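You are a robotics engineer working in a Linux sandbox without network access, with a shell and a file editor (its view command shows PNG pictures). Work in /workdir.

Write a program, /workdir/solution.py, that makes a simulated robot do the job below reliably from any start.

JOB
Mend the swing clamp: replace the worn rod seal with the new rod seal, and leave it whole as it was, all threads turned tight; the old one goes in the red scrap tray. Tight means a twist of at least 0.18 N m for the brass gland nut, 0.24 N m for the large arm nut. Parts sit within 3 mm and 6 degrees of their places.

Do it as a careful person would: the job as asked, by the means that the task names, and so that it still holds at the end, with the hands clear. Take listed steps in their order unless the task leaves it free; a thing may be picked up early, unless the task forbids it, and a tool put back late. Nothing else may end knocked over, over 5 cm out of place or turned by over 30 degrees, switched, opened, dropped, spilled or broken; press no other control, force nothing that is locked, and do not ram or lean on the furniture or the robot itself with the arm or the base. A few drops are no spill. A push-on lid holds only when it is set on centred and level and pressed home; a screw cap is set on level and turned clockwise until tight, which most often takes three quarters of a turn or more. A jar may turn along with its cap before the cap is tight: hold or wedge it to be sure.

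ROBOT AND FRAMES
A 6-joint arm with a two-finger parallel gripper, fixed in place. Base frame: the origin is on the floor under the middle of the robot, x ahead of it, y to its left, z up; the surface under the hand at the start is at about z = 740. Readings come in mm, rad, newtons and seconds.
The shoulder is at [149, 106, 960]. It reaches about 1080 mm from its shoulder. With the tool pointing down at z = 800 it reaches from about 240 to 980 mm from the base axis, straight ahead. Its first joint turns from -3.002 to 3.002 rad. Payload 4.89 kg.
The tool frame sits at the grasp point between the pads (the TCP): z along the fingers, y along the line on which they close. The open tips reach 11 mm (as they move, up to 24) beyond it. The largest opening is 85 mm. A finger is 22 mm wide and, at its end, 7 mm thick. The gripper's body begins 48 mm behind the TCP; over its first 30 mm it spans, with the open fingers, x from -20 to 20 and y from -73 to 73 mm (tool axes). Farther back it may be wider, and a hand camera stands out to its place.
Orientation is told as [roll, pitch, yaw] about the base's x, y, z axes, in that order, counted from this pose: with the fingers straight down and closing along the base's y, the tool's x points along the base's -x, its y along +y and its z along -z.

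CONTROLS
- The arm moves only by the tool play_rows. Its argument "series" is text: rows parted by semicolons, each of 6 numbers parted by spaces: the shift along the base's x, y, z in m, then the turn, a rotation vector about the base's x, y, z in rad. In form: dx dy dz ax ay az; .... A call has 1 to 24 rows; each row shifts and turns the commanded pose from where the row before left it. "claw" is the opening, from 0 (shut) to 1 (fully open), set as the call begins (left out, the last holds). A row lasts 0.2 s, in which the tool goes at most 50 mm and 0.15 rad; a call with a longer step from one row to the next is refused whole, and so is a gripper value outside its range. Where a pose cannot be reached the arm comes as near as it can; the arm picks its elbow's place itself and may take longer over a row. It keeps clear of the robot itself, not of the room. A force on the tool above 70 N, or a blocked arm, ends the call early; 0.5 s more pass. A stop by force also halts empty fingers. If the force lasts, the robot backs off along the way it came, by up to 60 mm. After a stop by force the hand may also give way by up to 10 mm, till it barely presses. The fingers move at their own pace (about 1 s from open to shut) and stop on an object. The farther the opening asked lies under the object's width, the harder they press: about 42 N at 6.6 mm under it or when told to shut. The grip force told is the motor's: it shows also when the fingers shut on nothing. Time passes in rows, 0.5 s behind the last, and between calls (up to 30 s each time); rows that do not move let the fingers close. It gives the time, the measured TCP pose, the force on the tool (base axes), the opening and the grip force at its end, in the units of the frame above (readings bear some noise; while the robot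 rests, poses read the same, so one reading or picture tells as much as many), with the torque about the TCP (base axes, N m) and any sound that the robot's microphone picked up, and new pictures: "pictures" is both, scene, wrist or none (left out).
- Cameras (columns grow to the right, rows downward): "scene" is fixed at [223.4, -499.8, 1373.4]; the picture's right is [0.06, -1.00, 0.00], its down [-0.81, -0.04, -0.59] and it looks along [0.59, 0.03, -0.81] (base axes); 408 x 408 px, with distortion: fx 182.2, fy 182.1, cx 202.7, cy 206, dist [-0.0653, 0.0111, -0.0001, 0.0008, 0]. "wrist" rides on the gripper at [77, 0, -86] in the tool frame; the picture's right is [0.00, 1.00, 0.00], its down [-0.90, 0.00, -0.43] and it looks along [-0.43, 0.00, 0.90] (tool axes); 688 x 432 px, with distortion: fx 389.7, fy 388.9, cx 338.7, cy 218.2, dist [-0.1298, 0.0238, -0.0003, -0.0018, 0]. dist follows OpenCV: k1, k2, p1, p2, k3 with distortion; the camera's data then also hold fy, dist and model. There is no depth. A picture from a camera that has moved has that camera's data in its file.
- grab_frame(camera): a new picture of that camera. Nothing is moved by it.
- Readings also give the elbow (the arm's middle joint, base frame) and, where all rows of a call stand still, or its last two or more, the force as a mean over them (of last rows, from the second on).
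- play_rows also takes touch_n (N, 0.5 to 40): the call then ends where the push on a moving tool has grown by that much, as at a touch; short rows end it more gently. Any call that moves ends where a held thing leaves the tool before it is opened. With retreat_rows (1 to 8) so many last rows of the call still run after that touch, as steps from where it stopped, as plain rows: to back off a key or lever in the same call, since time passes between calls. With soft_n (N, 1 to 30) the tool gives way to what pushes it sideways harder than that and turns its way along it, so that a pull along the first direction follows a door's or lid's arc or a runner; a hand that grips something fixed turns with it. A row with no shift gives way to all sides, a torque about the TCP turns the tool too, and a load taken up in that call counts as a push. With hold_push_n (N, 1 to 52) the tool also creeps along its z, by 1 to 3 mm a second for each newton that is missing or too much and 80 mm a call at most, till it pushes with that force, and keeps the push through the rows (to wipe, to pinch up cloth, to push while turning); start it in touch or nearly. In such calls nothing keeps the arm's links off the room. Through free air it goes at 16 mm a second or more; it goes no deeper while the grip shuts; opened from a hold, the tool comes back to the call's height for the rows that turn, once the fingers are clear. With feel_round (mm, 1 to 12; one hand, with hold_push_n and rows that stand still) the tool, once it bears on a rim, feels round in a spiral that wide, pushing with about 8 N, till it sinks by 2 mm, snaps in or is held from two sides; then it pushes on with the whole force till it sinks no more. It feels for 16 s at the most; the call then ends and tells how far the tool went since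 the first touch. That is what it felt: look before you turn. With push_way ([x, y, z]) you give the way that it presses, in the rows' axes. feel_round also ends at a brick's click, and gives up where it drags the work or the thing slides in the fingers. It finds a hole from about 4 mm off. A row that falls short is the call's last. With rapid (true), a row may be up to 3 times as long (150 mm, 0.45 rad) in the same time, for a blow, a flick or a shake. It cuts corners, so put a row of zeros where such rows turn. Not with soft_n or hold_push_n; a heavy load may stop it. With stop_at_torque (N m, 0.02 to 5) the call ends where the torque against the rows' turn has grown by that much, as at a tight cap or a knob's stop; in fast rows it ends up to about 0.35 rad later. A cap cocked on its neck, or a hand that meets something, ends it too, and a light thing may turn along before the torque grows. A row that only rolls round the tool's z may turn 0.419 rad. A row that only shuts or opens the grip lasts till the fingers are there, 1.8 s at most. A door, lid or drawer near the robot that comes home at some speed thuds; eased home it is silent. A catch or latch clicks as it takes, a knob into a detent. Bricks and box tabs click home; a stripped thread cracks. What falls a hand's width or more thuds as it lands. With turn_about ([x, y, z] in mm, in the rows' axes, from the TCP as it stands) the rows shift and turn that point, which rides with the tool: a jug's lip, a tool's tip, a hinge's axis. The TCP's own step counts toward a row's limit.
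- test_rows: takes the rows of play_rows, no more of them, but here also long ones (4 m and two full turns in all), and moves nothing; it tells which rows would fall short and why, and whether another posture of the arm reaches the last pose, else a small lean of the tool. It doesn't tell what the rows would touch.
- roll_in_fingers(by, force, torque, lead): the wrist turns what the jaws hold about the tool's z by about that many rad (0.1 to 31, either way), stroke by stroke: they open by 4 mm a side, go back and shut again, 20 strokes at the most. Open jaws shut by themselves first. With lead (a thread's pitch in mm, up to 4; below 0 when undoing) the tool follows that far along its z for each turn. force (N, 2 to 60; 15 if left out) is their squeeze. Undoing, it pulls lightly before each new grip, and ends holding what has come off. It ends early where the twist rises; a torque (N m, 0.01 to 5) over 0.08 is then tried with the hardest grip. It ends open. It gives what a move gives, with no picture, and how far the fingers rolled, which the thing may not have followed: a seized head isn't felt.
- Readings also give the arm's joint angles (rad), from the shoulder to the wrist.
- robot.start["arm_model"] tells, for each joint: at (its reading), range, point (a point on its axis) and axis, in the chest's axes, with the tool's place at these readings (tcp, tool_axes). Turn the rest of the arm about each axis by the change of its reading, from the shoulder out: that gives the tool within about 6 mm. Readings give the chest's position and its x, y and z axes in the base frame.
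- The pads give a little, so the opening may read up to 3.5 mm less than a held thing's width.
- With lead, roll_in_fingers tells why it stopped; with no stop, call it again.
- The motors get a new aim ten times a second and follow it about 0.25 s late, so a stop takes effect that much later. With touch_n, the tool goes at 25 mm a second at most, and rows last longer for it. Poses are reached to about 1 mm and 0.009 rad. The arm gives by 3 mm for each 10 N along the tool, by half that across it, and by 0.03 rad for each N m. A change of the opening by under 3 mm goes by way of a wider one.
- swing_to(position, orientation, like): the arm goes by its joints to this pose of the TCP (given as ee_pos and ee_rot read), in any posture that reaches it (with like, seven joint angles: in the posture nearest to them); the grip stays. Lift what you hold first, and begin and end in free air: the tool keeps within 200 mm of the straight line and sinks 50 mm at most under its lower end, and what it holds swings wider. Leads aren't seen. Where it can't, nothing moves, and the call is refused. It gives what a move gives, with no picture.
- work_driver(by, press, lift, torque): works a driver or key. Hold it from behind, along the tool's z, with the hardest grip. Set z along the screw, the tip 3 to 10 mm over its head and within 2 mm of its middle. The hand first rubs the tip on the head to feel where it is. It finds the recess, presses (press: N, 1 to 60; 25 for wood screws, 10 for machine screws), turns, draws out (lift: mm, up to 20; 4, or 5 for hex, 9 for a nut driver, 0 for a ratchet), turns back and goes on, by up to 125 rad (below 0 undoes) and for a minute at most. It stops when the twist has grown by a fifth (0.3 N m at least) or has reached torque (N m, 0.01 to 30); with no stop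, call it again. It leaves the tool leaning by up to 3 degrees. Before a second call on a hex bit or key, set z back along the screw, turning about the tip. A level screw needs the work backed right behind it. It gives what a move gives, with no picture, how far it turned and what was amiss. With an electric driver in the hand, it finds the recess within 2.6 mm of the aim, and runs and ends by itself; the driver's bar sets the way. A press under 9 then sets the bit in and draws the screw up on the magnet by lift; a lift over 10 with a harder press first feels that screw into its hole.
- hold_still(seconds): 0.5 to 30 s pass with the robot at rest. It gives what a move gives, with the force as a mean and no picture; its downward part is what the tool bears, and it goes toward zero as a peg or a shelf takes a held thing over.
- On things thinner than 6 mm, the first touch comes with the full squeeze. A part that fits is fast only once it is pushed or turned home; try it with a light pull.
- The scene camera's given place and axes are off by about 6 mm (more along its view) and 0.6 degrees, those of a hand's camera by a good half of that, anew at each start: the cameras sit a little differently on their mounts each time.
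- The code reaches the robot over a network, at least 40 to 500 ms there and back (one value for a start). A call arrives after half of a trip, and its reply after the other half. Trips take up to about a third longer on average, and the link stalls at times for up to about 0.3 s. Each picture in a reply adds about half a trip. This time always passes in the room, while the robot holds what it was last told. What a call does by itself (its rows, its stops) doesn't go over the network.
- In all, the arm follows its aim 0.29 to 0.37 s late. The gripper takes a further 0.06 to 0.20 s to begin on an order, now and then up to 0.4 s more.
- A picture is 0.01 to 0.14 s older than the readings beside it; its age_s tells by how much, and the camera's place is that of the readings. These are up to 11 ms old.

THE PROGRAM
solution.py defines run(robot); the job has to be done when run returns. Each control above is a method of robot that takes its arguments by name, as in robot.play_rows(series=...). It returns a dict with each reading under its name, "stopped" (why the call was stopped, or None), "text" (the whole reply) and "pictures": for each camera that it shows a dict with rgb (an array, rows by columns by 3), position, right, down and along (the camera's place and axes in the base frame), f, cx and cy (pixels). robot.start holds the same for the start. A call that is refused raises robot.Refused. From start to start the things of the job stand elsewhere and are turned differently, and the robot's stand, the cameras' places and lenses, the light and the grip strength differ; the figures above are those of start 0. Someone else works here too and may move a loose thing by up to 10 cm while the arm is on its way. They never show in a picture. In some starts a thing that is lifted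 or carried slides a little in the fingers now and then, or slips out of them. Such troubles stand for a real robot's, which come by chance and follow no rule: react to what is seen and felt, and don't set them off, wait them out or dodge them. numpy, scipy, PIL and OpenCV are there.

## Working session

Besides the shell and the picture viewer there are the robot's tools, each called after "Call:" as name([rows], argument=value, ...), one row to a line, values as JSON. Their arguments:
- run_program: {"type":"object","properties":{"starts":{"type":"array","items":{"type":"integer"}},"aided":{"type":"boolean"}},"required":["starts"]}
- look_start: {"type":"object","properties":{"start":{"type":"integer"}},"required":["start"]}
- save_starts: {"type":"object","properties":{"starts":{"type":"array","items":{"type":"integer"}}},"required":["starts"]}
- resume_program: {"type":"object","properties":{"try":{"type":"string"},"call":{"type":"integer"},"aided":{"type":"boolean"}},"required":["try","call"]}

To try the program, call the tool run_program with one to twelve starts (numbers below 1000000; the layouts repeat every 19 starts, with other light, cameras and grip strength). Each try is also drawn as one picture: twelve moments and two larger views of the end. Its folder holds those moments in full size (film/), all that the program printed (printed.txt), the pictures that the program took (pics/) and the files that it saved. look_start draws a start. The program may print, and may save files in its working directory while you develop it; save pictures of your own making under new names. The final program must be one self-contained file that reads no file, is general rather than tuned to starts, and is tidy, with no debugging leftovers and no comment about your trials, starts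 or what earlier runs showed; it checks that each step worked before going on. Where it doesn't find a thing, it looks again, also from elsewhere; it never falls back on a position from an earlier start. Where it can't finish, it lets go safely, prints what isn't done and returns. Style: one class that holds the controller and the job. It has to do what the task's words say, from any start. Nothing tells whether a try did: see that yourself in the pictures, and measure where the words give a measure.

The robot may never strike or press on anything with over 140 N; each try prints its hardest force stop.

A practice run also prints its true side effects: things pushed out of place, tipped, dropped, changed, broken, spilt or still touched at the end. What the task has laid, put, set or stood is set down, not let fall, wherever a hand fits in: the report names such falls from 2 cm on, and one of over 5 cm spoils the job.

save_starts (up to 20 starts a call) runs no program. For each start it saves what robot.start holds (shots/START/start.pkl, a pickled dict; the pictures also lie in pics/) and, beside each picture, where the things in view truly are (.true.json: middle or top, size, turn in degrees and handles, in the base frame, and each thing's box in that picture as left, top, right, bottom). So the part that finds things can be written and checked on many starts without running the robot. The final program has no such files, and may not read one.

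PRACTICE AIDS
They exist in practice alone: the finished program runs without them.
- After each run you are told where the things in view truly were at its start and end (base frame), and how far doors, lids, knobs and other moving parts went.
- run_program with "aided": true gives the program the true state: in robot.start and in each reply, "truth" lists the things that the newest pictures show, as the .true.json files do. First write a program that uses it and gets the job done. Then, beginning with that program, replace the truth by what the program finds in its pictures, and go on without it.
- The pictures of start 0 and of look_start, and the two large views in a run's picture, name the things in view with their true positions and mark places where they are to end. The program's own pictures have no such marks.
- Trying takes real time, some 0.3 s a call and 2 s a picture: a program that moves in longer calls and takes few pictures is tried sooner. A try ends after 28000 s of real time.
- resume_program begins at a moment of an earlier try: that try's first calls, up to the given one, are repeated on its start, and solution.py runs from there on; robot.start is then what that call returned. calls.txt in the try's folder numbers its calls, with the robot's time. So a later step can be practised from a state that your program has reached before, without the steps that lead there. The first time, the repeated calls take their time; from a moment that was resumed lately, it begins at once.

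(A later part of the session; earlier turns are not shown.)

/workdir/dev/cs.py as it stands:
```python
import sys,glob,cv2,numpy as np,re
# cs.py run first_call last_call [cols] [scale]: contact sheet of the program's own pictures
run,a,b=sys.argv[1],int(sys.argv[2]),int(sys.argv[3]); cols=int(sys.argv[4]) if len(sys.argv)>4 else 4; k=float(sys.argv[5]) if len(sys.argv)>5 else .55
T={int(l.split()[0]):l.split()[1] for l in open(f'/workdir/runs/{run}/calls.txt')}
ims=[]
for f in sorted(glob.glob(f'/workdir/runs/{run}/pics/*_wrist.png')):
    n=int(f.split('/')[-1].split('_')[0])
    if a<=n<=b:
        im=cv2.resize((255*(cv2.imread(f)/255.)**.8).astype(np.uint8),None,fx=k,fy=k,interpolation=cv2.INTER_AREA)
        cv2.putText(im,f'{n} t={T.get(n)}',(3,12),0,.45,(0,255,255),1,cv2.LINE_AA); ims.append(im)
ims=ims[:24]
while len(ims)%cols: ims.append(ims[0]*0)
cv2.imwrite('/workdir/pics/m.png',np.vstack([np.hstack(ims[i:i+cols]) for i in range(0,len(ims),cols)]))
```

Call:
run_program(starts=[213,214,215,216,217,218,219,220,221,222,223,224])

```text
start 213: the program ran to its end; ended at 1917 s after 862 calls; force stops 0; side effects: none; picture: runs/054_start213/film.png
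truly, at the start (base frame, mm): new rod seal middle [672.0, -392.0, 749.0], turned -174.0 degrees; gland plate middle [840.0, -220.0, 815.0], turned -90.0 degrees; clamp arm middle [805.0, -220.0, 871.0], turned -90.0 degrees; brass gland nut middle [840.0, -174.0, 833.0], turned -90.0 degrees; brass gland nut middle [840.0, -266.0, 833.0], turned -90.0 degrees; large arm nut middle [840.0, -220.0, 893.0], turned -90.0 degrees; scrap top [860.0, 20.0, 744.0], turned -90.0 degrees
truly, at the end (base frame, mm): gland plate middle [840.0, -220.0, 815.0], turned -90.0 degrees; clamp arm middle [805.0, -219.0, 871.0], turned -92.0 degrees; brass gland nut middle [840.0, -174.0, 833.0], turned 175.0 degrees; brass gland nut middle [840.0, -266.0, 833.0], turned -108.0 degrees; large arm nut middle [840.0, -220.0, 893.0], turned 70.0 degrees; worn rod seal middle [861.0, 20.0, 753.0], turned 90.0 degrees; scrap top [860.0, 20.0, 744.0], turned -90.0 degrees; red scrap tray middle [860.0, 20.0, 755.0], turned -90.0 degrees
Setback: the large arm nut slipped out of the fingers.
The brass gland nut is tightened to 0.27 N m.
The brass gland nut is tightened to 0.27 N m.
Setback: the clamp arm slipped out of the fingers.
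Setback: the large arm nut is no longer where it was seen.
The large arm nut is tightened to 0.43 N m.
The clamp is mended.

start 214: the program ran to its end; ended at 1619 s after 762 calls; force stops 0; side effects: none; picture: runs/054_start214/film.png
truly, at the start (base frame, mm): new rod seal middle [720.0, -409.0, 749.0], turned -91.0 degrees; gland plate middle [890.0, -320.0, 815.0], turned -90.0 degrees; clamp arm middle [855.0, -320.0, 871.0], turned -90.0 degrees; large arm nut middle [890.0, -320.0, 893.0], turned -90.0 degrees; scrap top [910.0, -80.0, 744.0], turned -90.0 degrees
truly, at the end (base frame, mm): gland plate middle [890.0, -320.0, 815.0], turned -90.0 degrees; clamp arm middle [855.0, -319.0, 871.0], turned -91.0 degrees; brass gland nut middle [890.0, -274.0, 833.0], turned -140.0 degrees; brass gland nut middle [890.0, -366.0, 833.0], turned -108.0 degrees; large arm nut middle [890.0, -320.0, 893.0], turned -123.0 degrees; worn rod seal middle [912.0, -80.0, 753.0], turned -90.0 degrees; scrap top [910.0, -80.0, 744.0], turned -90.0 degrees; red scrap tray middle [910.0, -80.0, 755.0], turned -90.0 degrees
Setback: the new rod seal is no longer where it was seen.
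The brass gland nut is tightened to 0.26 N m.
The brass gland nut is tightened to 0.29 N m.
The large arm nut is tightened to 0.37 N m.
The clamp is mended.

start 215: the program ran to its end; ended at 1598 s after 704 calls; force stops 0; side effects: none; picture: runs/054_start215/film.png
truly, at the start (base frame, mm): new rod seal middle [652.0, -372.0, 749.0], turned -148.0 degrees; gland plate middle [690.0, -220.0, 815.0], turned -90.0 degrees; clamp arm middle [655.0, -220.0, 871.0], turned -90.0 degrees; brass gland nut middle [690.0, -174.0, 833.0], turned -90.0 degrees; brass gland nut middle [690.0, -266.0, 833.0], turned -90.0 degrees; scrap top [710.0, 20.0, 744.0], turned -90.0 degrees; yellow-ringed chuck middle [585.0, -605.0, 803.0], turned 0.0 degrees; red-ringed chuck middle [665.0, -605.0, 803.0], turned -90.0 degrees; blue-ringed chuck middle [585.0, -685.0, 803.0], turned 0.0 degrees; green-ringed chuck middle [665.0, -685.0, 803.0], turned -90.0 degrees
truly, at the end (base frame, mm): gland plate middle [690.0, -220.0, 815.0], turned -90.0 degrees; clamp arm middle [655.0, -219.0, 871.0], turned -91.0 degrees; brass gland nut middle [690.0, -174.0, 833.0], turned -143.0 degrees; brass gland nut middle [690.0, -266.0, 833.0], turned -29.0 degrees; large arm nut middle [690.0, -220.0, 893.0], turned -110.0 degrees; worn rod seal middle [711.0, 23.0, 753.0], turned 90.0 degrees; scrap top [710.0, 20.0, 744.0], turned -90.0 degrees; red scrap tray middle [710.0, 20.0, 755.0], turned -90.0 degrees
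The brass gland nut is tightened to 0.27 N m.
The brass gland nut is tightened to 0.27 N m.
The large arm nut is tightened to 0.43 N m.
The clamp is mended.

start 216: the program ran to its end; ended at 1615 s after 689 calls; force stops 0; side effects: none; picture: runs/054_start216/film.png
truly, at the start (base frame, mm): new rod seal middle [700.0, -295.0, 749.0], turned -24.0 degrees; gland plate middle [740.0, -170.0, 815.0], turned -90.0 degrees; clamp arm middle [705.0, -170.0, 871.0], turned -90.0 degrees; brass gland nut middle [740.0, -124.0, 833.0], turned -90.0 degrees; brass gland nut middle [740.0, -216.0, 833.0], turned -90.0 degrees; large arm nut middle [740.0, -170.0, 893.0], turned -90.0 degrees; scrap top [760.0, 70.0, 744.0], turned -90.0 degrees; red scrap tray middle [760.0, 70.0, 755.0], turned -90.0 degrees
truly, at the end (base frame, mm): gland plate middle [740.0, -170.0, 815.0], turned -90.0 degrees; clamp arm middle [705.0, -169.0, 871.0], turned -91.0 degrees; brass gland nut middle [740.0, -124.0, 833.0], turned -152.0 degrees; brass gland nut middle [740.0, -216.0, 833.0], turned -117.0 degrees; large arm nut middle [740.0, -170.0, 893.0], turned -108.0 degrees; worn rod seal middle [758.0, 74.0, 753.0], turned 90.0 degrees; scrap top [760.0, 70.0, 744.0], turned -90.0 degrees; red scrap tray middle [760.0, 70.0, 755.0], turned -90.0 degrees; leaflet middle [949.0, -246.0, 873.0], turned -82.0 degrees
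The brass gland nut is tightened to 0.27 N m.
The brass gland nut is tightened to 0.31 N m.
The large arm nut is tightened to 0.35 N m.
The clamp is mended.

start 217: the program ran to its end; ended at 1971 s after 887 calls; force stops 0; side effects: none; picture: runs/054_start217/film.png
truly, at the start (base frame, mm): new rod seal middle [629.0, -424.0, 749.0], turned 5.0 degrees; gland plate middle [690.0, -220.0, 815.0], turned -90.0 degrees; clamp arm middle [655.0, -220.0, 871.0], turned -90.0 degrees; brass gland nut middle [690.0, -174.0, 833.0], turned -90.0 degrees; brass gland nut middle [690.0, -266.0, 833.0], turned -90.0 degrees; large arm nut middle [690.0, -220.0, 893.0], turned -90.0 degrees; scrap top [710.0, 20.0, 744.0], turned -90.0 degrees
truly, at the end (base frame, mm): gland plate middle [690.0, -220.0, 815.0], turned -90.0 degrees; clamp arm middle [655.0, -219.0, 871.0], turned -91.0 degrees; brass gland nut middle [690.0, -174.0, 833.0], turned 176.0 degrees; brass gland nut middle [690.0, -266.0, 833.0], turned -141.0 degrees; large arm nut middle [690.0, -220.0, 893.0], turned -135.0 degrees; worn rod seal middle [711.0, 21.0, 753.0], turned 90.0 degrees; scrap top [710.0, 20.0, 744.0], turned -90.0 degrees; red scrap tray middle [710.0, 20.0, 755.0], turned -90.0 degrees
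Setback: the large arm nut slipped out of the fingers.
Setback: the hand cannot be drawn up.
Setback: the brass gland nut slipped out of the fingers.
Setback: the brass gland nut slipped out of the fingers.
The brass gland nut is tightened to 0.26 N m.
The brass gland nut is tightened to 0.33 N m.
The large arm nut is tightened to 0.42 N m.
The clamp is mended.

start 218: the program ran to its end; ended at 644 s after 332 calls; force stops 0; side effects: none; picture: runs/054_start218/film.png
truly, at the start (base frame, mm): new rod seal middle [801.0, -493.0, 749.0], turned 137.0 degrees; gland plate middle [840.0, -270.0, 815.0], turned -90.0 degrees; clamp arm middle [805.0, -270.0, 871.0], turned -90.0 degrees; brass gland nut middle [840.0, -224.0, 833.0], turned -90.0 degrees; brass gland nut middle [840.0, -316.0, 833.0], turned -90.0 degrees; large arm nut middle [840.0, -270.0, 893.0], turned -90.0 degrees; scrap top [860.0, -30.0, 744.0], turned -90.0 degrees
truly, at the end (base frame, mm): new rod seal middle [801.0, -493.0, 749.0], turned 137.0 degrees; gland plate middle [840.0, -270.0, 815.0], turned -90.0 degrees; clamp arm middle [732.0, -438.0, 748.0], turned 0.0 degrees; brass gland nut middle [1019.0, -222.0, 752.0], turned 178.0 degrees; brass gland nut middle [744.0, -43.0, 749.0], turned -41.0 degrees; large arm nut middle [756.0, -126.0, 750.0], turned 158.0 degrees; scrap top [860.0, -30.0, 744.0], turned -90.0 degrees; red scrap tray middle [860.0, -30.0, 755.0], turned -90.0 degrees
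Setback: the brass gland nut slipped out of the fingers.
Setback: a place is out of reach.
Setback: the seat of the brass gland nut is out of reach.
Setback: the seat of the brass gland nut is out of reach.
Setback: the seat of the brass gland nut is out of reach.
Setback: the seat of the brass gland nut is out of reach.
Setback: the seat of the brass gland nut is out of reach.
Setback: the seat of the brass gland nut is out of reach.
Setback: the seat of the brass gland nut is out of reach.
Setback: the seat of the brass gland nut is out of reach.
Setback: the seat of the brass gland nut is out of reach.
Setback: the seat of the brass gland nut is out of reach.
Stopped, as 12 attempts failed. Not done: take off the brass gland nut; take off the gland plate; put the worn rod seal in the scrap tray; fit the new rod seal; fit the gland plate; fit the brass gland nut; fit the brass gland nut; fit the clamp arm; fit the large arm nut; see that the worn rod seal is still in the tray.

start 219: the program ran to its end; ended at 1480 s after 749 calls; force stops 0; side effects: none; picture: runs/054_start219/film.png
truly, at the start (base frame, mm): new rod seal middle [638.0, -303.0, 749.0], turned 118.0 degrees; gland plate middle [840.0, -320.0, 815.0], turned -90.0 degrees; clamp arm middle [805.0, -320.0, 871.0], turned -90.0 degrees; brass gland nut middle [840.0, -274.0, 833.0], turned -90.0 degrees; brass gland nut middle [840.0, -366.0, 833.0], turned -90.0 degrees; large arm nut middle [840.0, -320.0, 893.0], turned -90.0 degrees; scrap top [860.0, -80.0, 744.0], turned -90.0 degrees
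truly, at the end (base frame, mm): gland plate middle [840.0, -320.0, 815.0], turned -90.0 degrees; clamp arm middle [805.0, -319.0, 871.0], turned -92.0 degrees; brass gland nut middle [840.0, -274.0, 833.0], turned -170.0 degrees; brass gland nut middle [840.0, -366.0, 833.0], turned -109.0 degrees; large arm nut middle [840.0, -320.0, 893.0], turned -110.0 degrees; worn rod seal middle [862.0, -77.0, 753.0], turned -90.0 degrees; scrap top [860.0, -80.0, 744.0], turned -90.0 degrees; red scrap tray middle [860.0, -80.0, 755.0], turned -90.0 degrees
Setback: the brass gland nut slipped out of the fingers.
Setback: the brass gland nut is no longer where it was seen.
The brass gland nut is tightened to 0.28 N m.
The brass gland nut is tightened to 0.31 N m.
The large arm nut is tightened to 0.46 N m.
The clamp is mended.

start 220: the program ran to its end; ended at 1440 s after 724 calls; force stops 0; side effects: none; picture: runs/054_start220/film.png
truly, at the start (base frame, mm): new rod seal middle [777.0, -310.0, 749.0], turned 63.0 degrees; gland plate middle [740.0, -170.0, 815.0], turned -90.0 degrees; clamp arm middle [705.0, -170.0, 871.0], turned -90.0 degrees; brass gland nut middle [740.0, -124.0, 833.0], turned -90.0 degrees; brass gland nut middle [740.0, -216.0, 833.0], turned -90.0 degrees; large arm nut middle [740.0, -170.0, 893.0], turned -90.0 degrees; scrap top [760.0, 70.0, 744.0], turned -90.0 degrees; yellow-ringed chuck middle [635.0, -555.0, 803.0], turned 0.0 degrees; red-ringed chuck middle [715.0, -555.0, 803.0], turned -90.0 degrees
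truly, at the end (base frame, mm): gland plate middle [740.0, -170.0, 815.0], turned -91.0 degrees; clamp arm middle [705.0, -169.0, 871.0], turned -91.0 degrees; brass gland nut middle [740.0, -124.0, 833.0], turned -171.0 degrees; brass gland nut middle [740.0, -216.0, 833.0], turned -107.0 degrees; large arm nut middle [740.0, -170.0, 893.0], turned -123.0 degrees; worn rod seal middle [763.0, 70.0, 753.0], turned 90.0 degrees; scrap top [760.0, 70.0, 744.0], turned -90.0 degrees; red scrap tray middle [760.0, 70.0, 755.0], turned -90.0 degrees
Setback: the fingers did not close on the new rod seal.
The brass gland nut is tightened to 0.28 N m.
The brass gland nut is tightened to 0.31 N m.
The large arm nut is tightened to 0.38 N m.
The clamp is mended.

start 221: the program ran to its end; ended at 1431 s after 762 calls; force stops 0; side effects: none; picture: runs/054_start221/film.png
truly, at the start (base frame, mm): new rod seal middle [656.0, -169.0, 749.0], turned 105.0 degrees; gland plate middle [840.0, -220.0, 815.0], turned -90.0 degrees; clamp arm middle [805.0, -220.0, 871.0], turned -90.0 degrees; brass gland nut middle [840.0, -174.0, 833.0], turned -90.0 degrees; brass gland nut middle [840.0, -266.0, 833.0], turned -90.0 degrees; large arm nut middle [840.0, -220.0, 893.0], turned -90.0 degrees; scrap top [860.0, 20.0, 744.0], turned -90.0 degrees
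truly, at the end (base frame, mm): gland plate middle [840.0, -220.0, 815.0], turned -90.0 degrees; clamp arm middle [805.0, -219.0, 871.0], turned -92.0 degrees; brass gland nut middle [840.0, -174.0, 833.0], turned -127.0 degrees; brass gland nut middle [840.0, -266.0, 833.0], turned -94.0 degrees; large arm nut middle [840.0, -220.0, 893.0], turned -109.0 degrees; worn rod seal middle [861.0, 20.0, 753.0], turned 90.0 degrees; scrap top [860.0, 20.0, 744.0], turned -90.0 degrees; red scrap tray middle [860.0, 20.0, 755.0], turned -90.0 degrees; leaflet middle [1054.0, -345.0, 873.0], turned -88.0 degrees
The brass gland nut is tightened to 0.27 N m.
The brass gland nut is tightened to 0.27 N m.
The large arm nut is tightened to 0.44 N m.
The clamp is mended.

start 222: the program ran to its end; ended at 1658 s after 741 calls; force stops 0; side effects: none; picture: runs/054_start222/film.png
truly, at the start (base frame, mm): new rod seal middle [711.0, -356.0, 749.0], turned -20.0 degrees; gland plate middle [840.0, -220.0, 815.0], turned -90.0 degrees; clamp arm middle [805.0, -220.0, 871.0], turned -90.0 degrees; brass gland nut middle [840.0, -174.0, 833.0], turned -90.0 degrees; large arm nut middle [840.0, -220.0, 893.0], turned -90.0 degrees; scrap top [860.0, 20.0, 744.0], turned -90.0 degrees; red scrap tray middle [860.0, 20.0, 755.0], turned -90.0 degrees
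truly, at the end (base frame, mm): gland plate middle [840.0, -220.0, 815.0], turned -90.0 degrees; clamp arm middle [805.0, -220.0, 871.0], turned -91.0 degrees; brass gland nut middle [840.0, -174.0, 833.0], turned -162.0 degrees; brass gland nut middle [840.0, -266.0, 833.0], turned -107.0 degrees; large arm nut middle [840.0, -220.0, 893.0], turned -110.0 degrees; worn rod seal middle [860.0, 25.0, 753.0], turned 90.0 degrees; scrap top [860.0, 20.0, 744.0], turned -90.0 degrees; red scrap tray middle [860.0, 20.0, 755.0], turned -90.0 degrees; leaflet middle [1029.0, -135.0, 873.0], turned -88.0 degrees
The brass gland nut is tightened to 0.26 N m.
The brass gland nut is tightened to 0.29 N m.
The large arm nut is tightened to 0.38 N m.
The clamp is mended.

start 223: the program ran to its end; ended at 1463 s after 749 calls; force stops 0; side effects: none; picture: runs/054_start223/film.png
truly, at the start (base frame, mm): new rod seal middle [685.0, -523.0, 749.0], turned -151.0 degrees; gland plate middle [740.0, -370.0, 815.0], turned -90.0 degrees; clamp arm middle [705.0, -370.0, 871.0], turned -90.0 degrees; large arm nut middle [740.0, -370.0, 893.0], turned -90.0 degrees; scrap top [760.0, -130.0, 744.0], turned -90.0 degrees; red scrap tray middle [760.0, -130.0, 755.0], turned -90.0 degrees
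truly, at the end (base frame, mm): gland plate middle [740.0, -370.0, 815.0], turned -89.0 degrees; clamp arm middle [705.0, -370.0, 871.0], turned -91.0 degrees; brass gland nut middle [740.0, -324.0, 833.0], turned -111.0 degrees; brass gland nut middle [740.0, -416.0, 833.0], turned -58.0 degrees; large arm nut middle [740.0, -370.0, 893.0], turned -109.0 degrees; worn rod seal middle [761.0, -127.0, 753.0], turned -90.0 degrees; scrap top [760.0, -130.0, 744.0], turned -90.0 degrees; red scrap tray middle [760.0, -130.0, 755.0], turned -90.0 degrees
The brass gland nut is tightened to 0.28 N m.
The brass gland nut is tightened to 0.27 N m.
The large arm nut is tightened to 0.36 N m.
The clamp is mended.

start 224: the program ran to its end; ended at 1410 s after 752 calls; force stops 0; side effects: none; picture: runs/054_start224/film.png
truly, at the start (base frame, mm): new rod seal middle [671.0, -188.0, 749.0], turned 20.0 degrees; gland plate middle [740.0, -320.0, 815.0], turned -90.0 degrees; clamp arm middle [705.0, -320.0, 871.0], turned -90.0 degrees; brass gland nut middle [740.0, -274.0, 833.0], turned -90.0 degrees; brass gland nut middle [740.0, -366.0, 833.0], turned -90.0 degrees; large arm nut middle [740.0, -320.0, 893.0], turned -90.0 degrees; scrap top [760.0, -80.0, 744.0], turned -90.0 degrees; yellow-ringed chuck middle [635.0, -705.0, 803.0], turned 0.0 degrees
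truly, at the end (base frame, mm): gland plate middle [740.0, -320.0, 815.0], turned -90.0 degrees; clamp arm middle [705.0, -319.0, 871.0], turned -92.0 degrees; brass gland nut middle [740.0, -274.0, 833.0], turned -110.0 degrees; brass gland nut middle [740.0, -366.0, 833.0], turned -140.0 degrees; large arm nut middle [740.0, -320.0, 893.0], turned -110.0 degrees; worn rod seal middle [762.0, -78.0, 753.0], turned -90.0 degrees; scrap top [760.0, -80.0, 744.0], turned -90.0 degrees; red scrap tray middle [760.0, -80.0, 755.0], turned -90.0 degrees; leaflet middle [981.0, -277.0, 873.0], turned -89.0 degrees
The brass gland nut is tightened to 0.28 N m.
The brass gland nut is tightened to 0.28 N m.
Setback: the clamp arm is no longer where it was seen.
The large arm nut is tightened to 0.42 N m.
The clamp is mended.
```

```bash
cd /workdir; awk '$2>495' runs/054_start218/calls.txt | awk '{printf "%s:%s:%s ", $1,$2,substr($4,1,4)}'; echo; ls runs/054_start218/pics | grep png | tail -14 | tr '\n' ' '; for f in $(ls runs/054_start218/pics/*.json | tail -6); do echo $f $(cut -c1-150 $f); done; ls runs/054_start218 runs/054_start218/film; python3 dev/cs.py 054_start218 225 400 3 0.62
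```

```text
224:498.2:play 225:500.6:play 226:504.3:play 227:506.6:play 228:510.4:play 229:512.7:play 230:516.4:play 231:518.9:play 232:522.4:play 233:524.7:play 234:528.2:play 235:529.8:play 236:530.9:play 237:532.2:play 238:532.3:test 239:535.8:play 240:535.9:test 241:536.0:test 242:539.1:play 243:540.8:play 244:541.7:play 245:541.9:test 246:542.0:test 247:543.8:play 248:548.3:play 249:549.6:play 250:550.5:play 251:550.7:test 252:553.4:play 253:554.8:play 254:555.7:play 255:576.5:test 256:580.0:play 257:581.4:play 258:582.3:play 259:582.4:test 260:582.5:test 261:585.8:play 262:587.2:play 263:588.1:play 264:588.2:test 265:588.3:test 266:588.4:test 267:593.9:play 268:594.9:play 269:596.2:play 270:597.1:play 271:608.5:test 272:608.6:test 273:608.7:test 274:608.8:test 275:608.8:test 276:608.9:test 277:609.0:test 278:609.1:test 279:609.2:test 280:609.3:test 281:609.4:test 282:609.5:test 283:609.6:test 284:609.6:test 285:609.7:test 286:609.8:test 287:609.9:test 288:610.0:test 289:610.0:test 290:610.1:test 291:610.2:test 292:610.3:test 293:610.4:test 294:610.5:test 295:610.5:test 296:610.6:test 297:610.7:test 298:610.8:test 299:610.9:test 300:610.9:test 301:611.0:test 302:611.1:test 303:614.0:play 304:619.6:play 305:620.9:play 306:622.2:play 307:624.4:play 308:625.7:play 309:627.2:play 310:628.7:play 311:628.8:test 312:628.9:test 313:634.4:play 314:636.8:play 315:636.8:test 316:636.9:test 317:637.0:test 318:637.1:test 319:637.2:test 320:637.2:test 321:637.3:test 322:637.4:test 323:637.5:test 324:637.6:test 325:637.6:test 326:637.7:test 327:637.8:test 328:637.9:test 329:638.0:test 330:638.0:test 331:643.0:play 332:644.3:play 
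048_wrist.png 054_wrist.png 089_wrist.png 104_wrist.png 118_wrist.png 138_wrist.png 207_wrist.png 222_wrist.png 287_wrist.png 293_wrist.png 297_wrist.png 302_wrist.png 307_wrist.png 314_wrist.png runs/054_start218/pics/287_wrist.json {"position": [894.7, -170.2, 960.6], "right": [0.7108, -0.7034, -0.0008], "down": [-0.6336, -0.6409, 0.4334], "along": [-0.3054, -0.3075, -0.9012], "f
runs/054_start218/pics/293_wrist.json {"position": [754.6, -223.3, 1033.6], "right": [-0.0023, 1.0, -0.0011], "down": [0.9059, 0.0025, 0.4235], "along": [0.4235, 0.0, -0.9059], "f": 389.7,
runs/054_start218/pics/297_wrist.json {"position": [616.1, -249.1, 1139.7], "right": [0.0861, 0.9963, -0.0018], "down": [0.8988, -0.0769, 0.4316], "along": [0.4298, -0.0387, -0.902], "f":
runs/054_start218/pics/302_wrist.json {"position": [869.9, -209.8, 1011.9], "right": [0.0016, 1.0, -0.0004], "down": [0.7951, -0.001, 0.6064], "along": [0.6064, -0.0013, -0.7951], "f": 389
runs/054_start218/pics/307_wrist.json {"position": [943.3, -75.8, 1006.7], "right": [0.9564, 0.2707, 0.1097], "down": [0.1403, -0.755, 0.6405], "along": [0.2563, -0.5972, -0.76], "f": 389.
runs/054_start218/pics/314_wrist.json {"position": [903.6, -326.2, 1009.0], "right": [-0.9322, 0.2608, -0.2507], "down": [0.069, 0.8084, 0.5845], "along": [0.3552, 0.5276, -0.7717], "f": 3
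runs/054_start218:
calls.txt
film
film.png
pics
printed.txt
solution.py

runs/054_start218/film:
00_0s.png
01_23s.png
02_53s.png
03_81s.png
04_116s.png
05_152s.png
06_208s.png
07_261s.png
08_328s.png
09_407s.png
10_536s.png
11_644s.png
```

View /workdir/runs/054_start218/film.png

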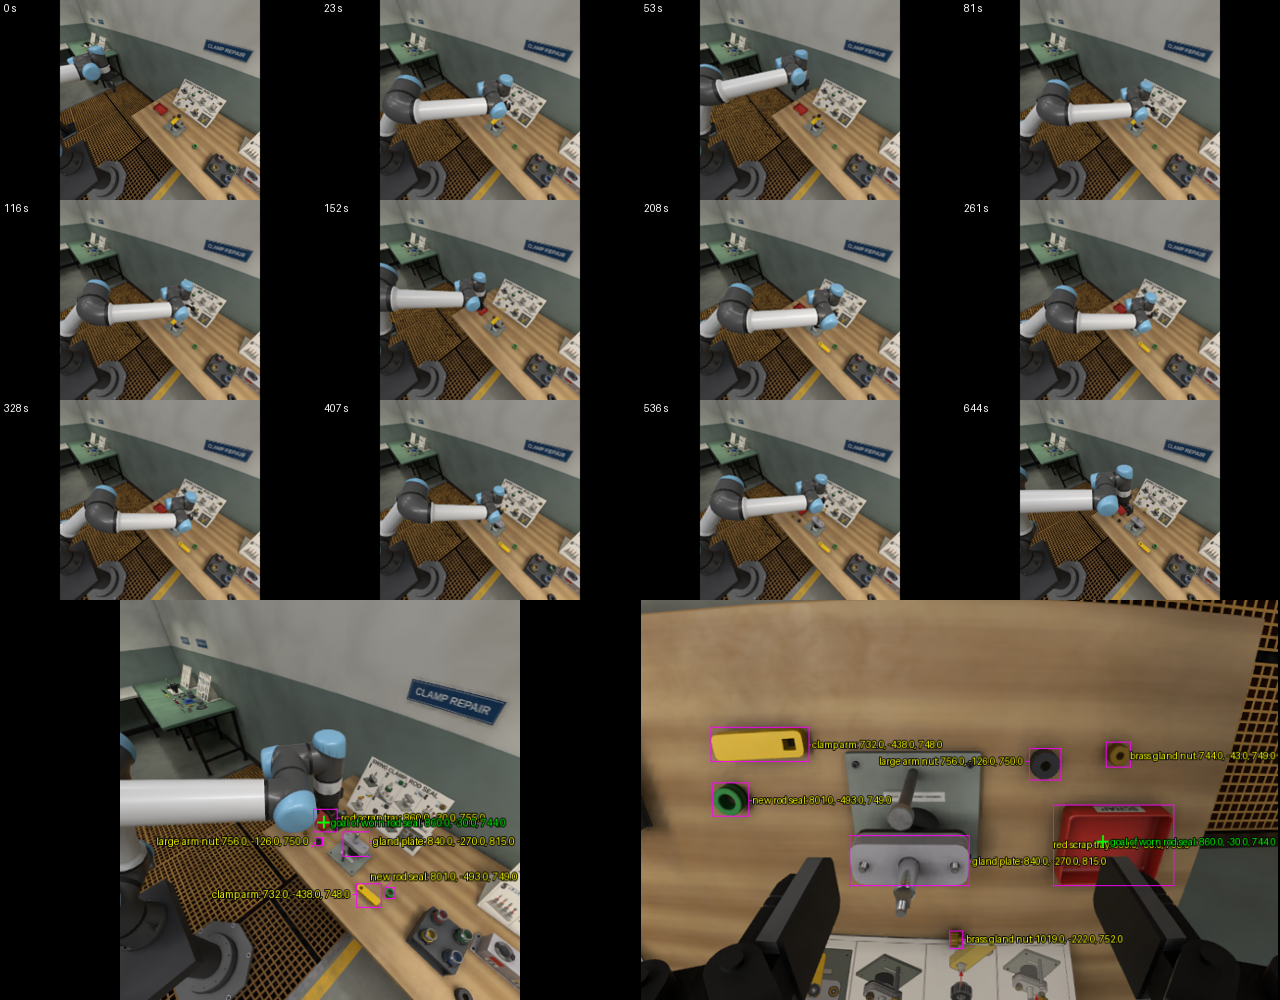

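View /workdir/pics/m.png

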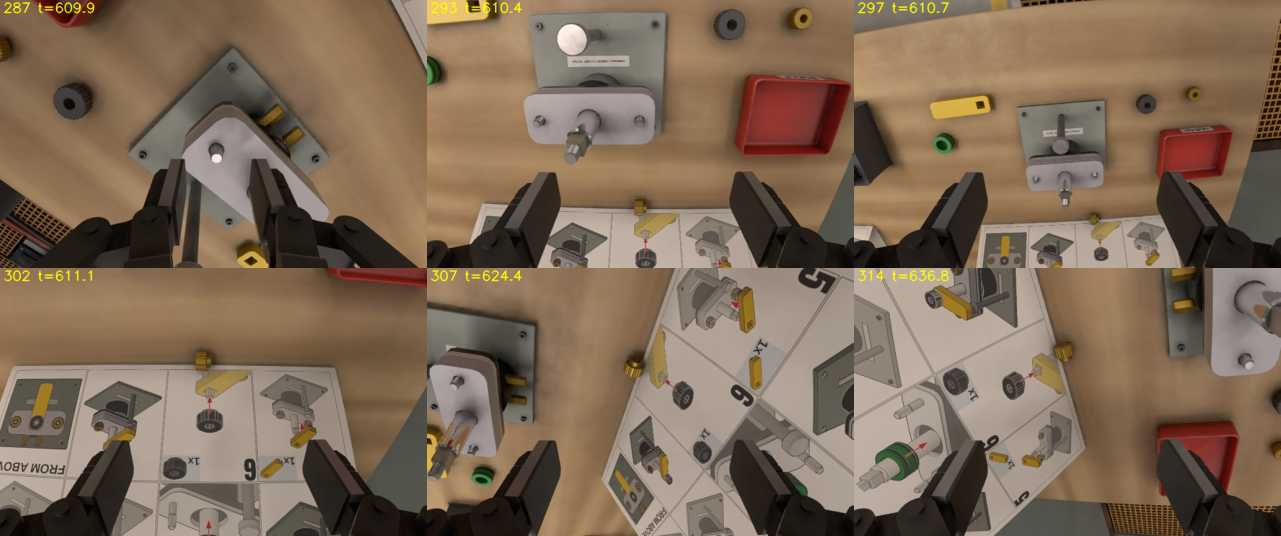

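```bash
cd /workdir && cmp solution.py dev/main_v13.py && echo same && python3 -m py_compile solution.py && wc -l solution.py && grep -nE "open\(|pickle|truth|imwrite|\.save\(|np\.load" solution.py | head
```

```text
same
1477 solution.py
```

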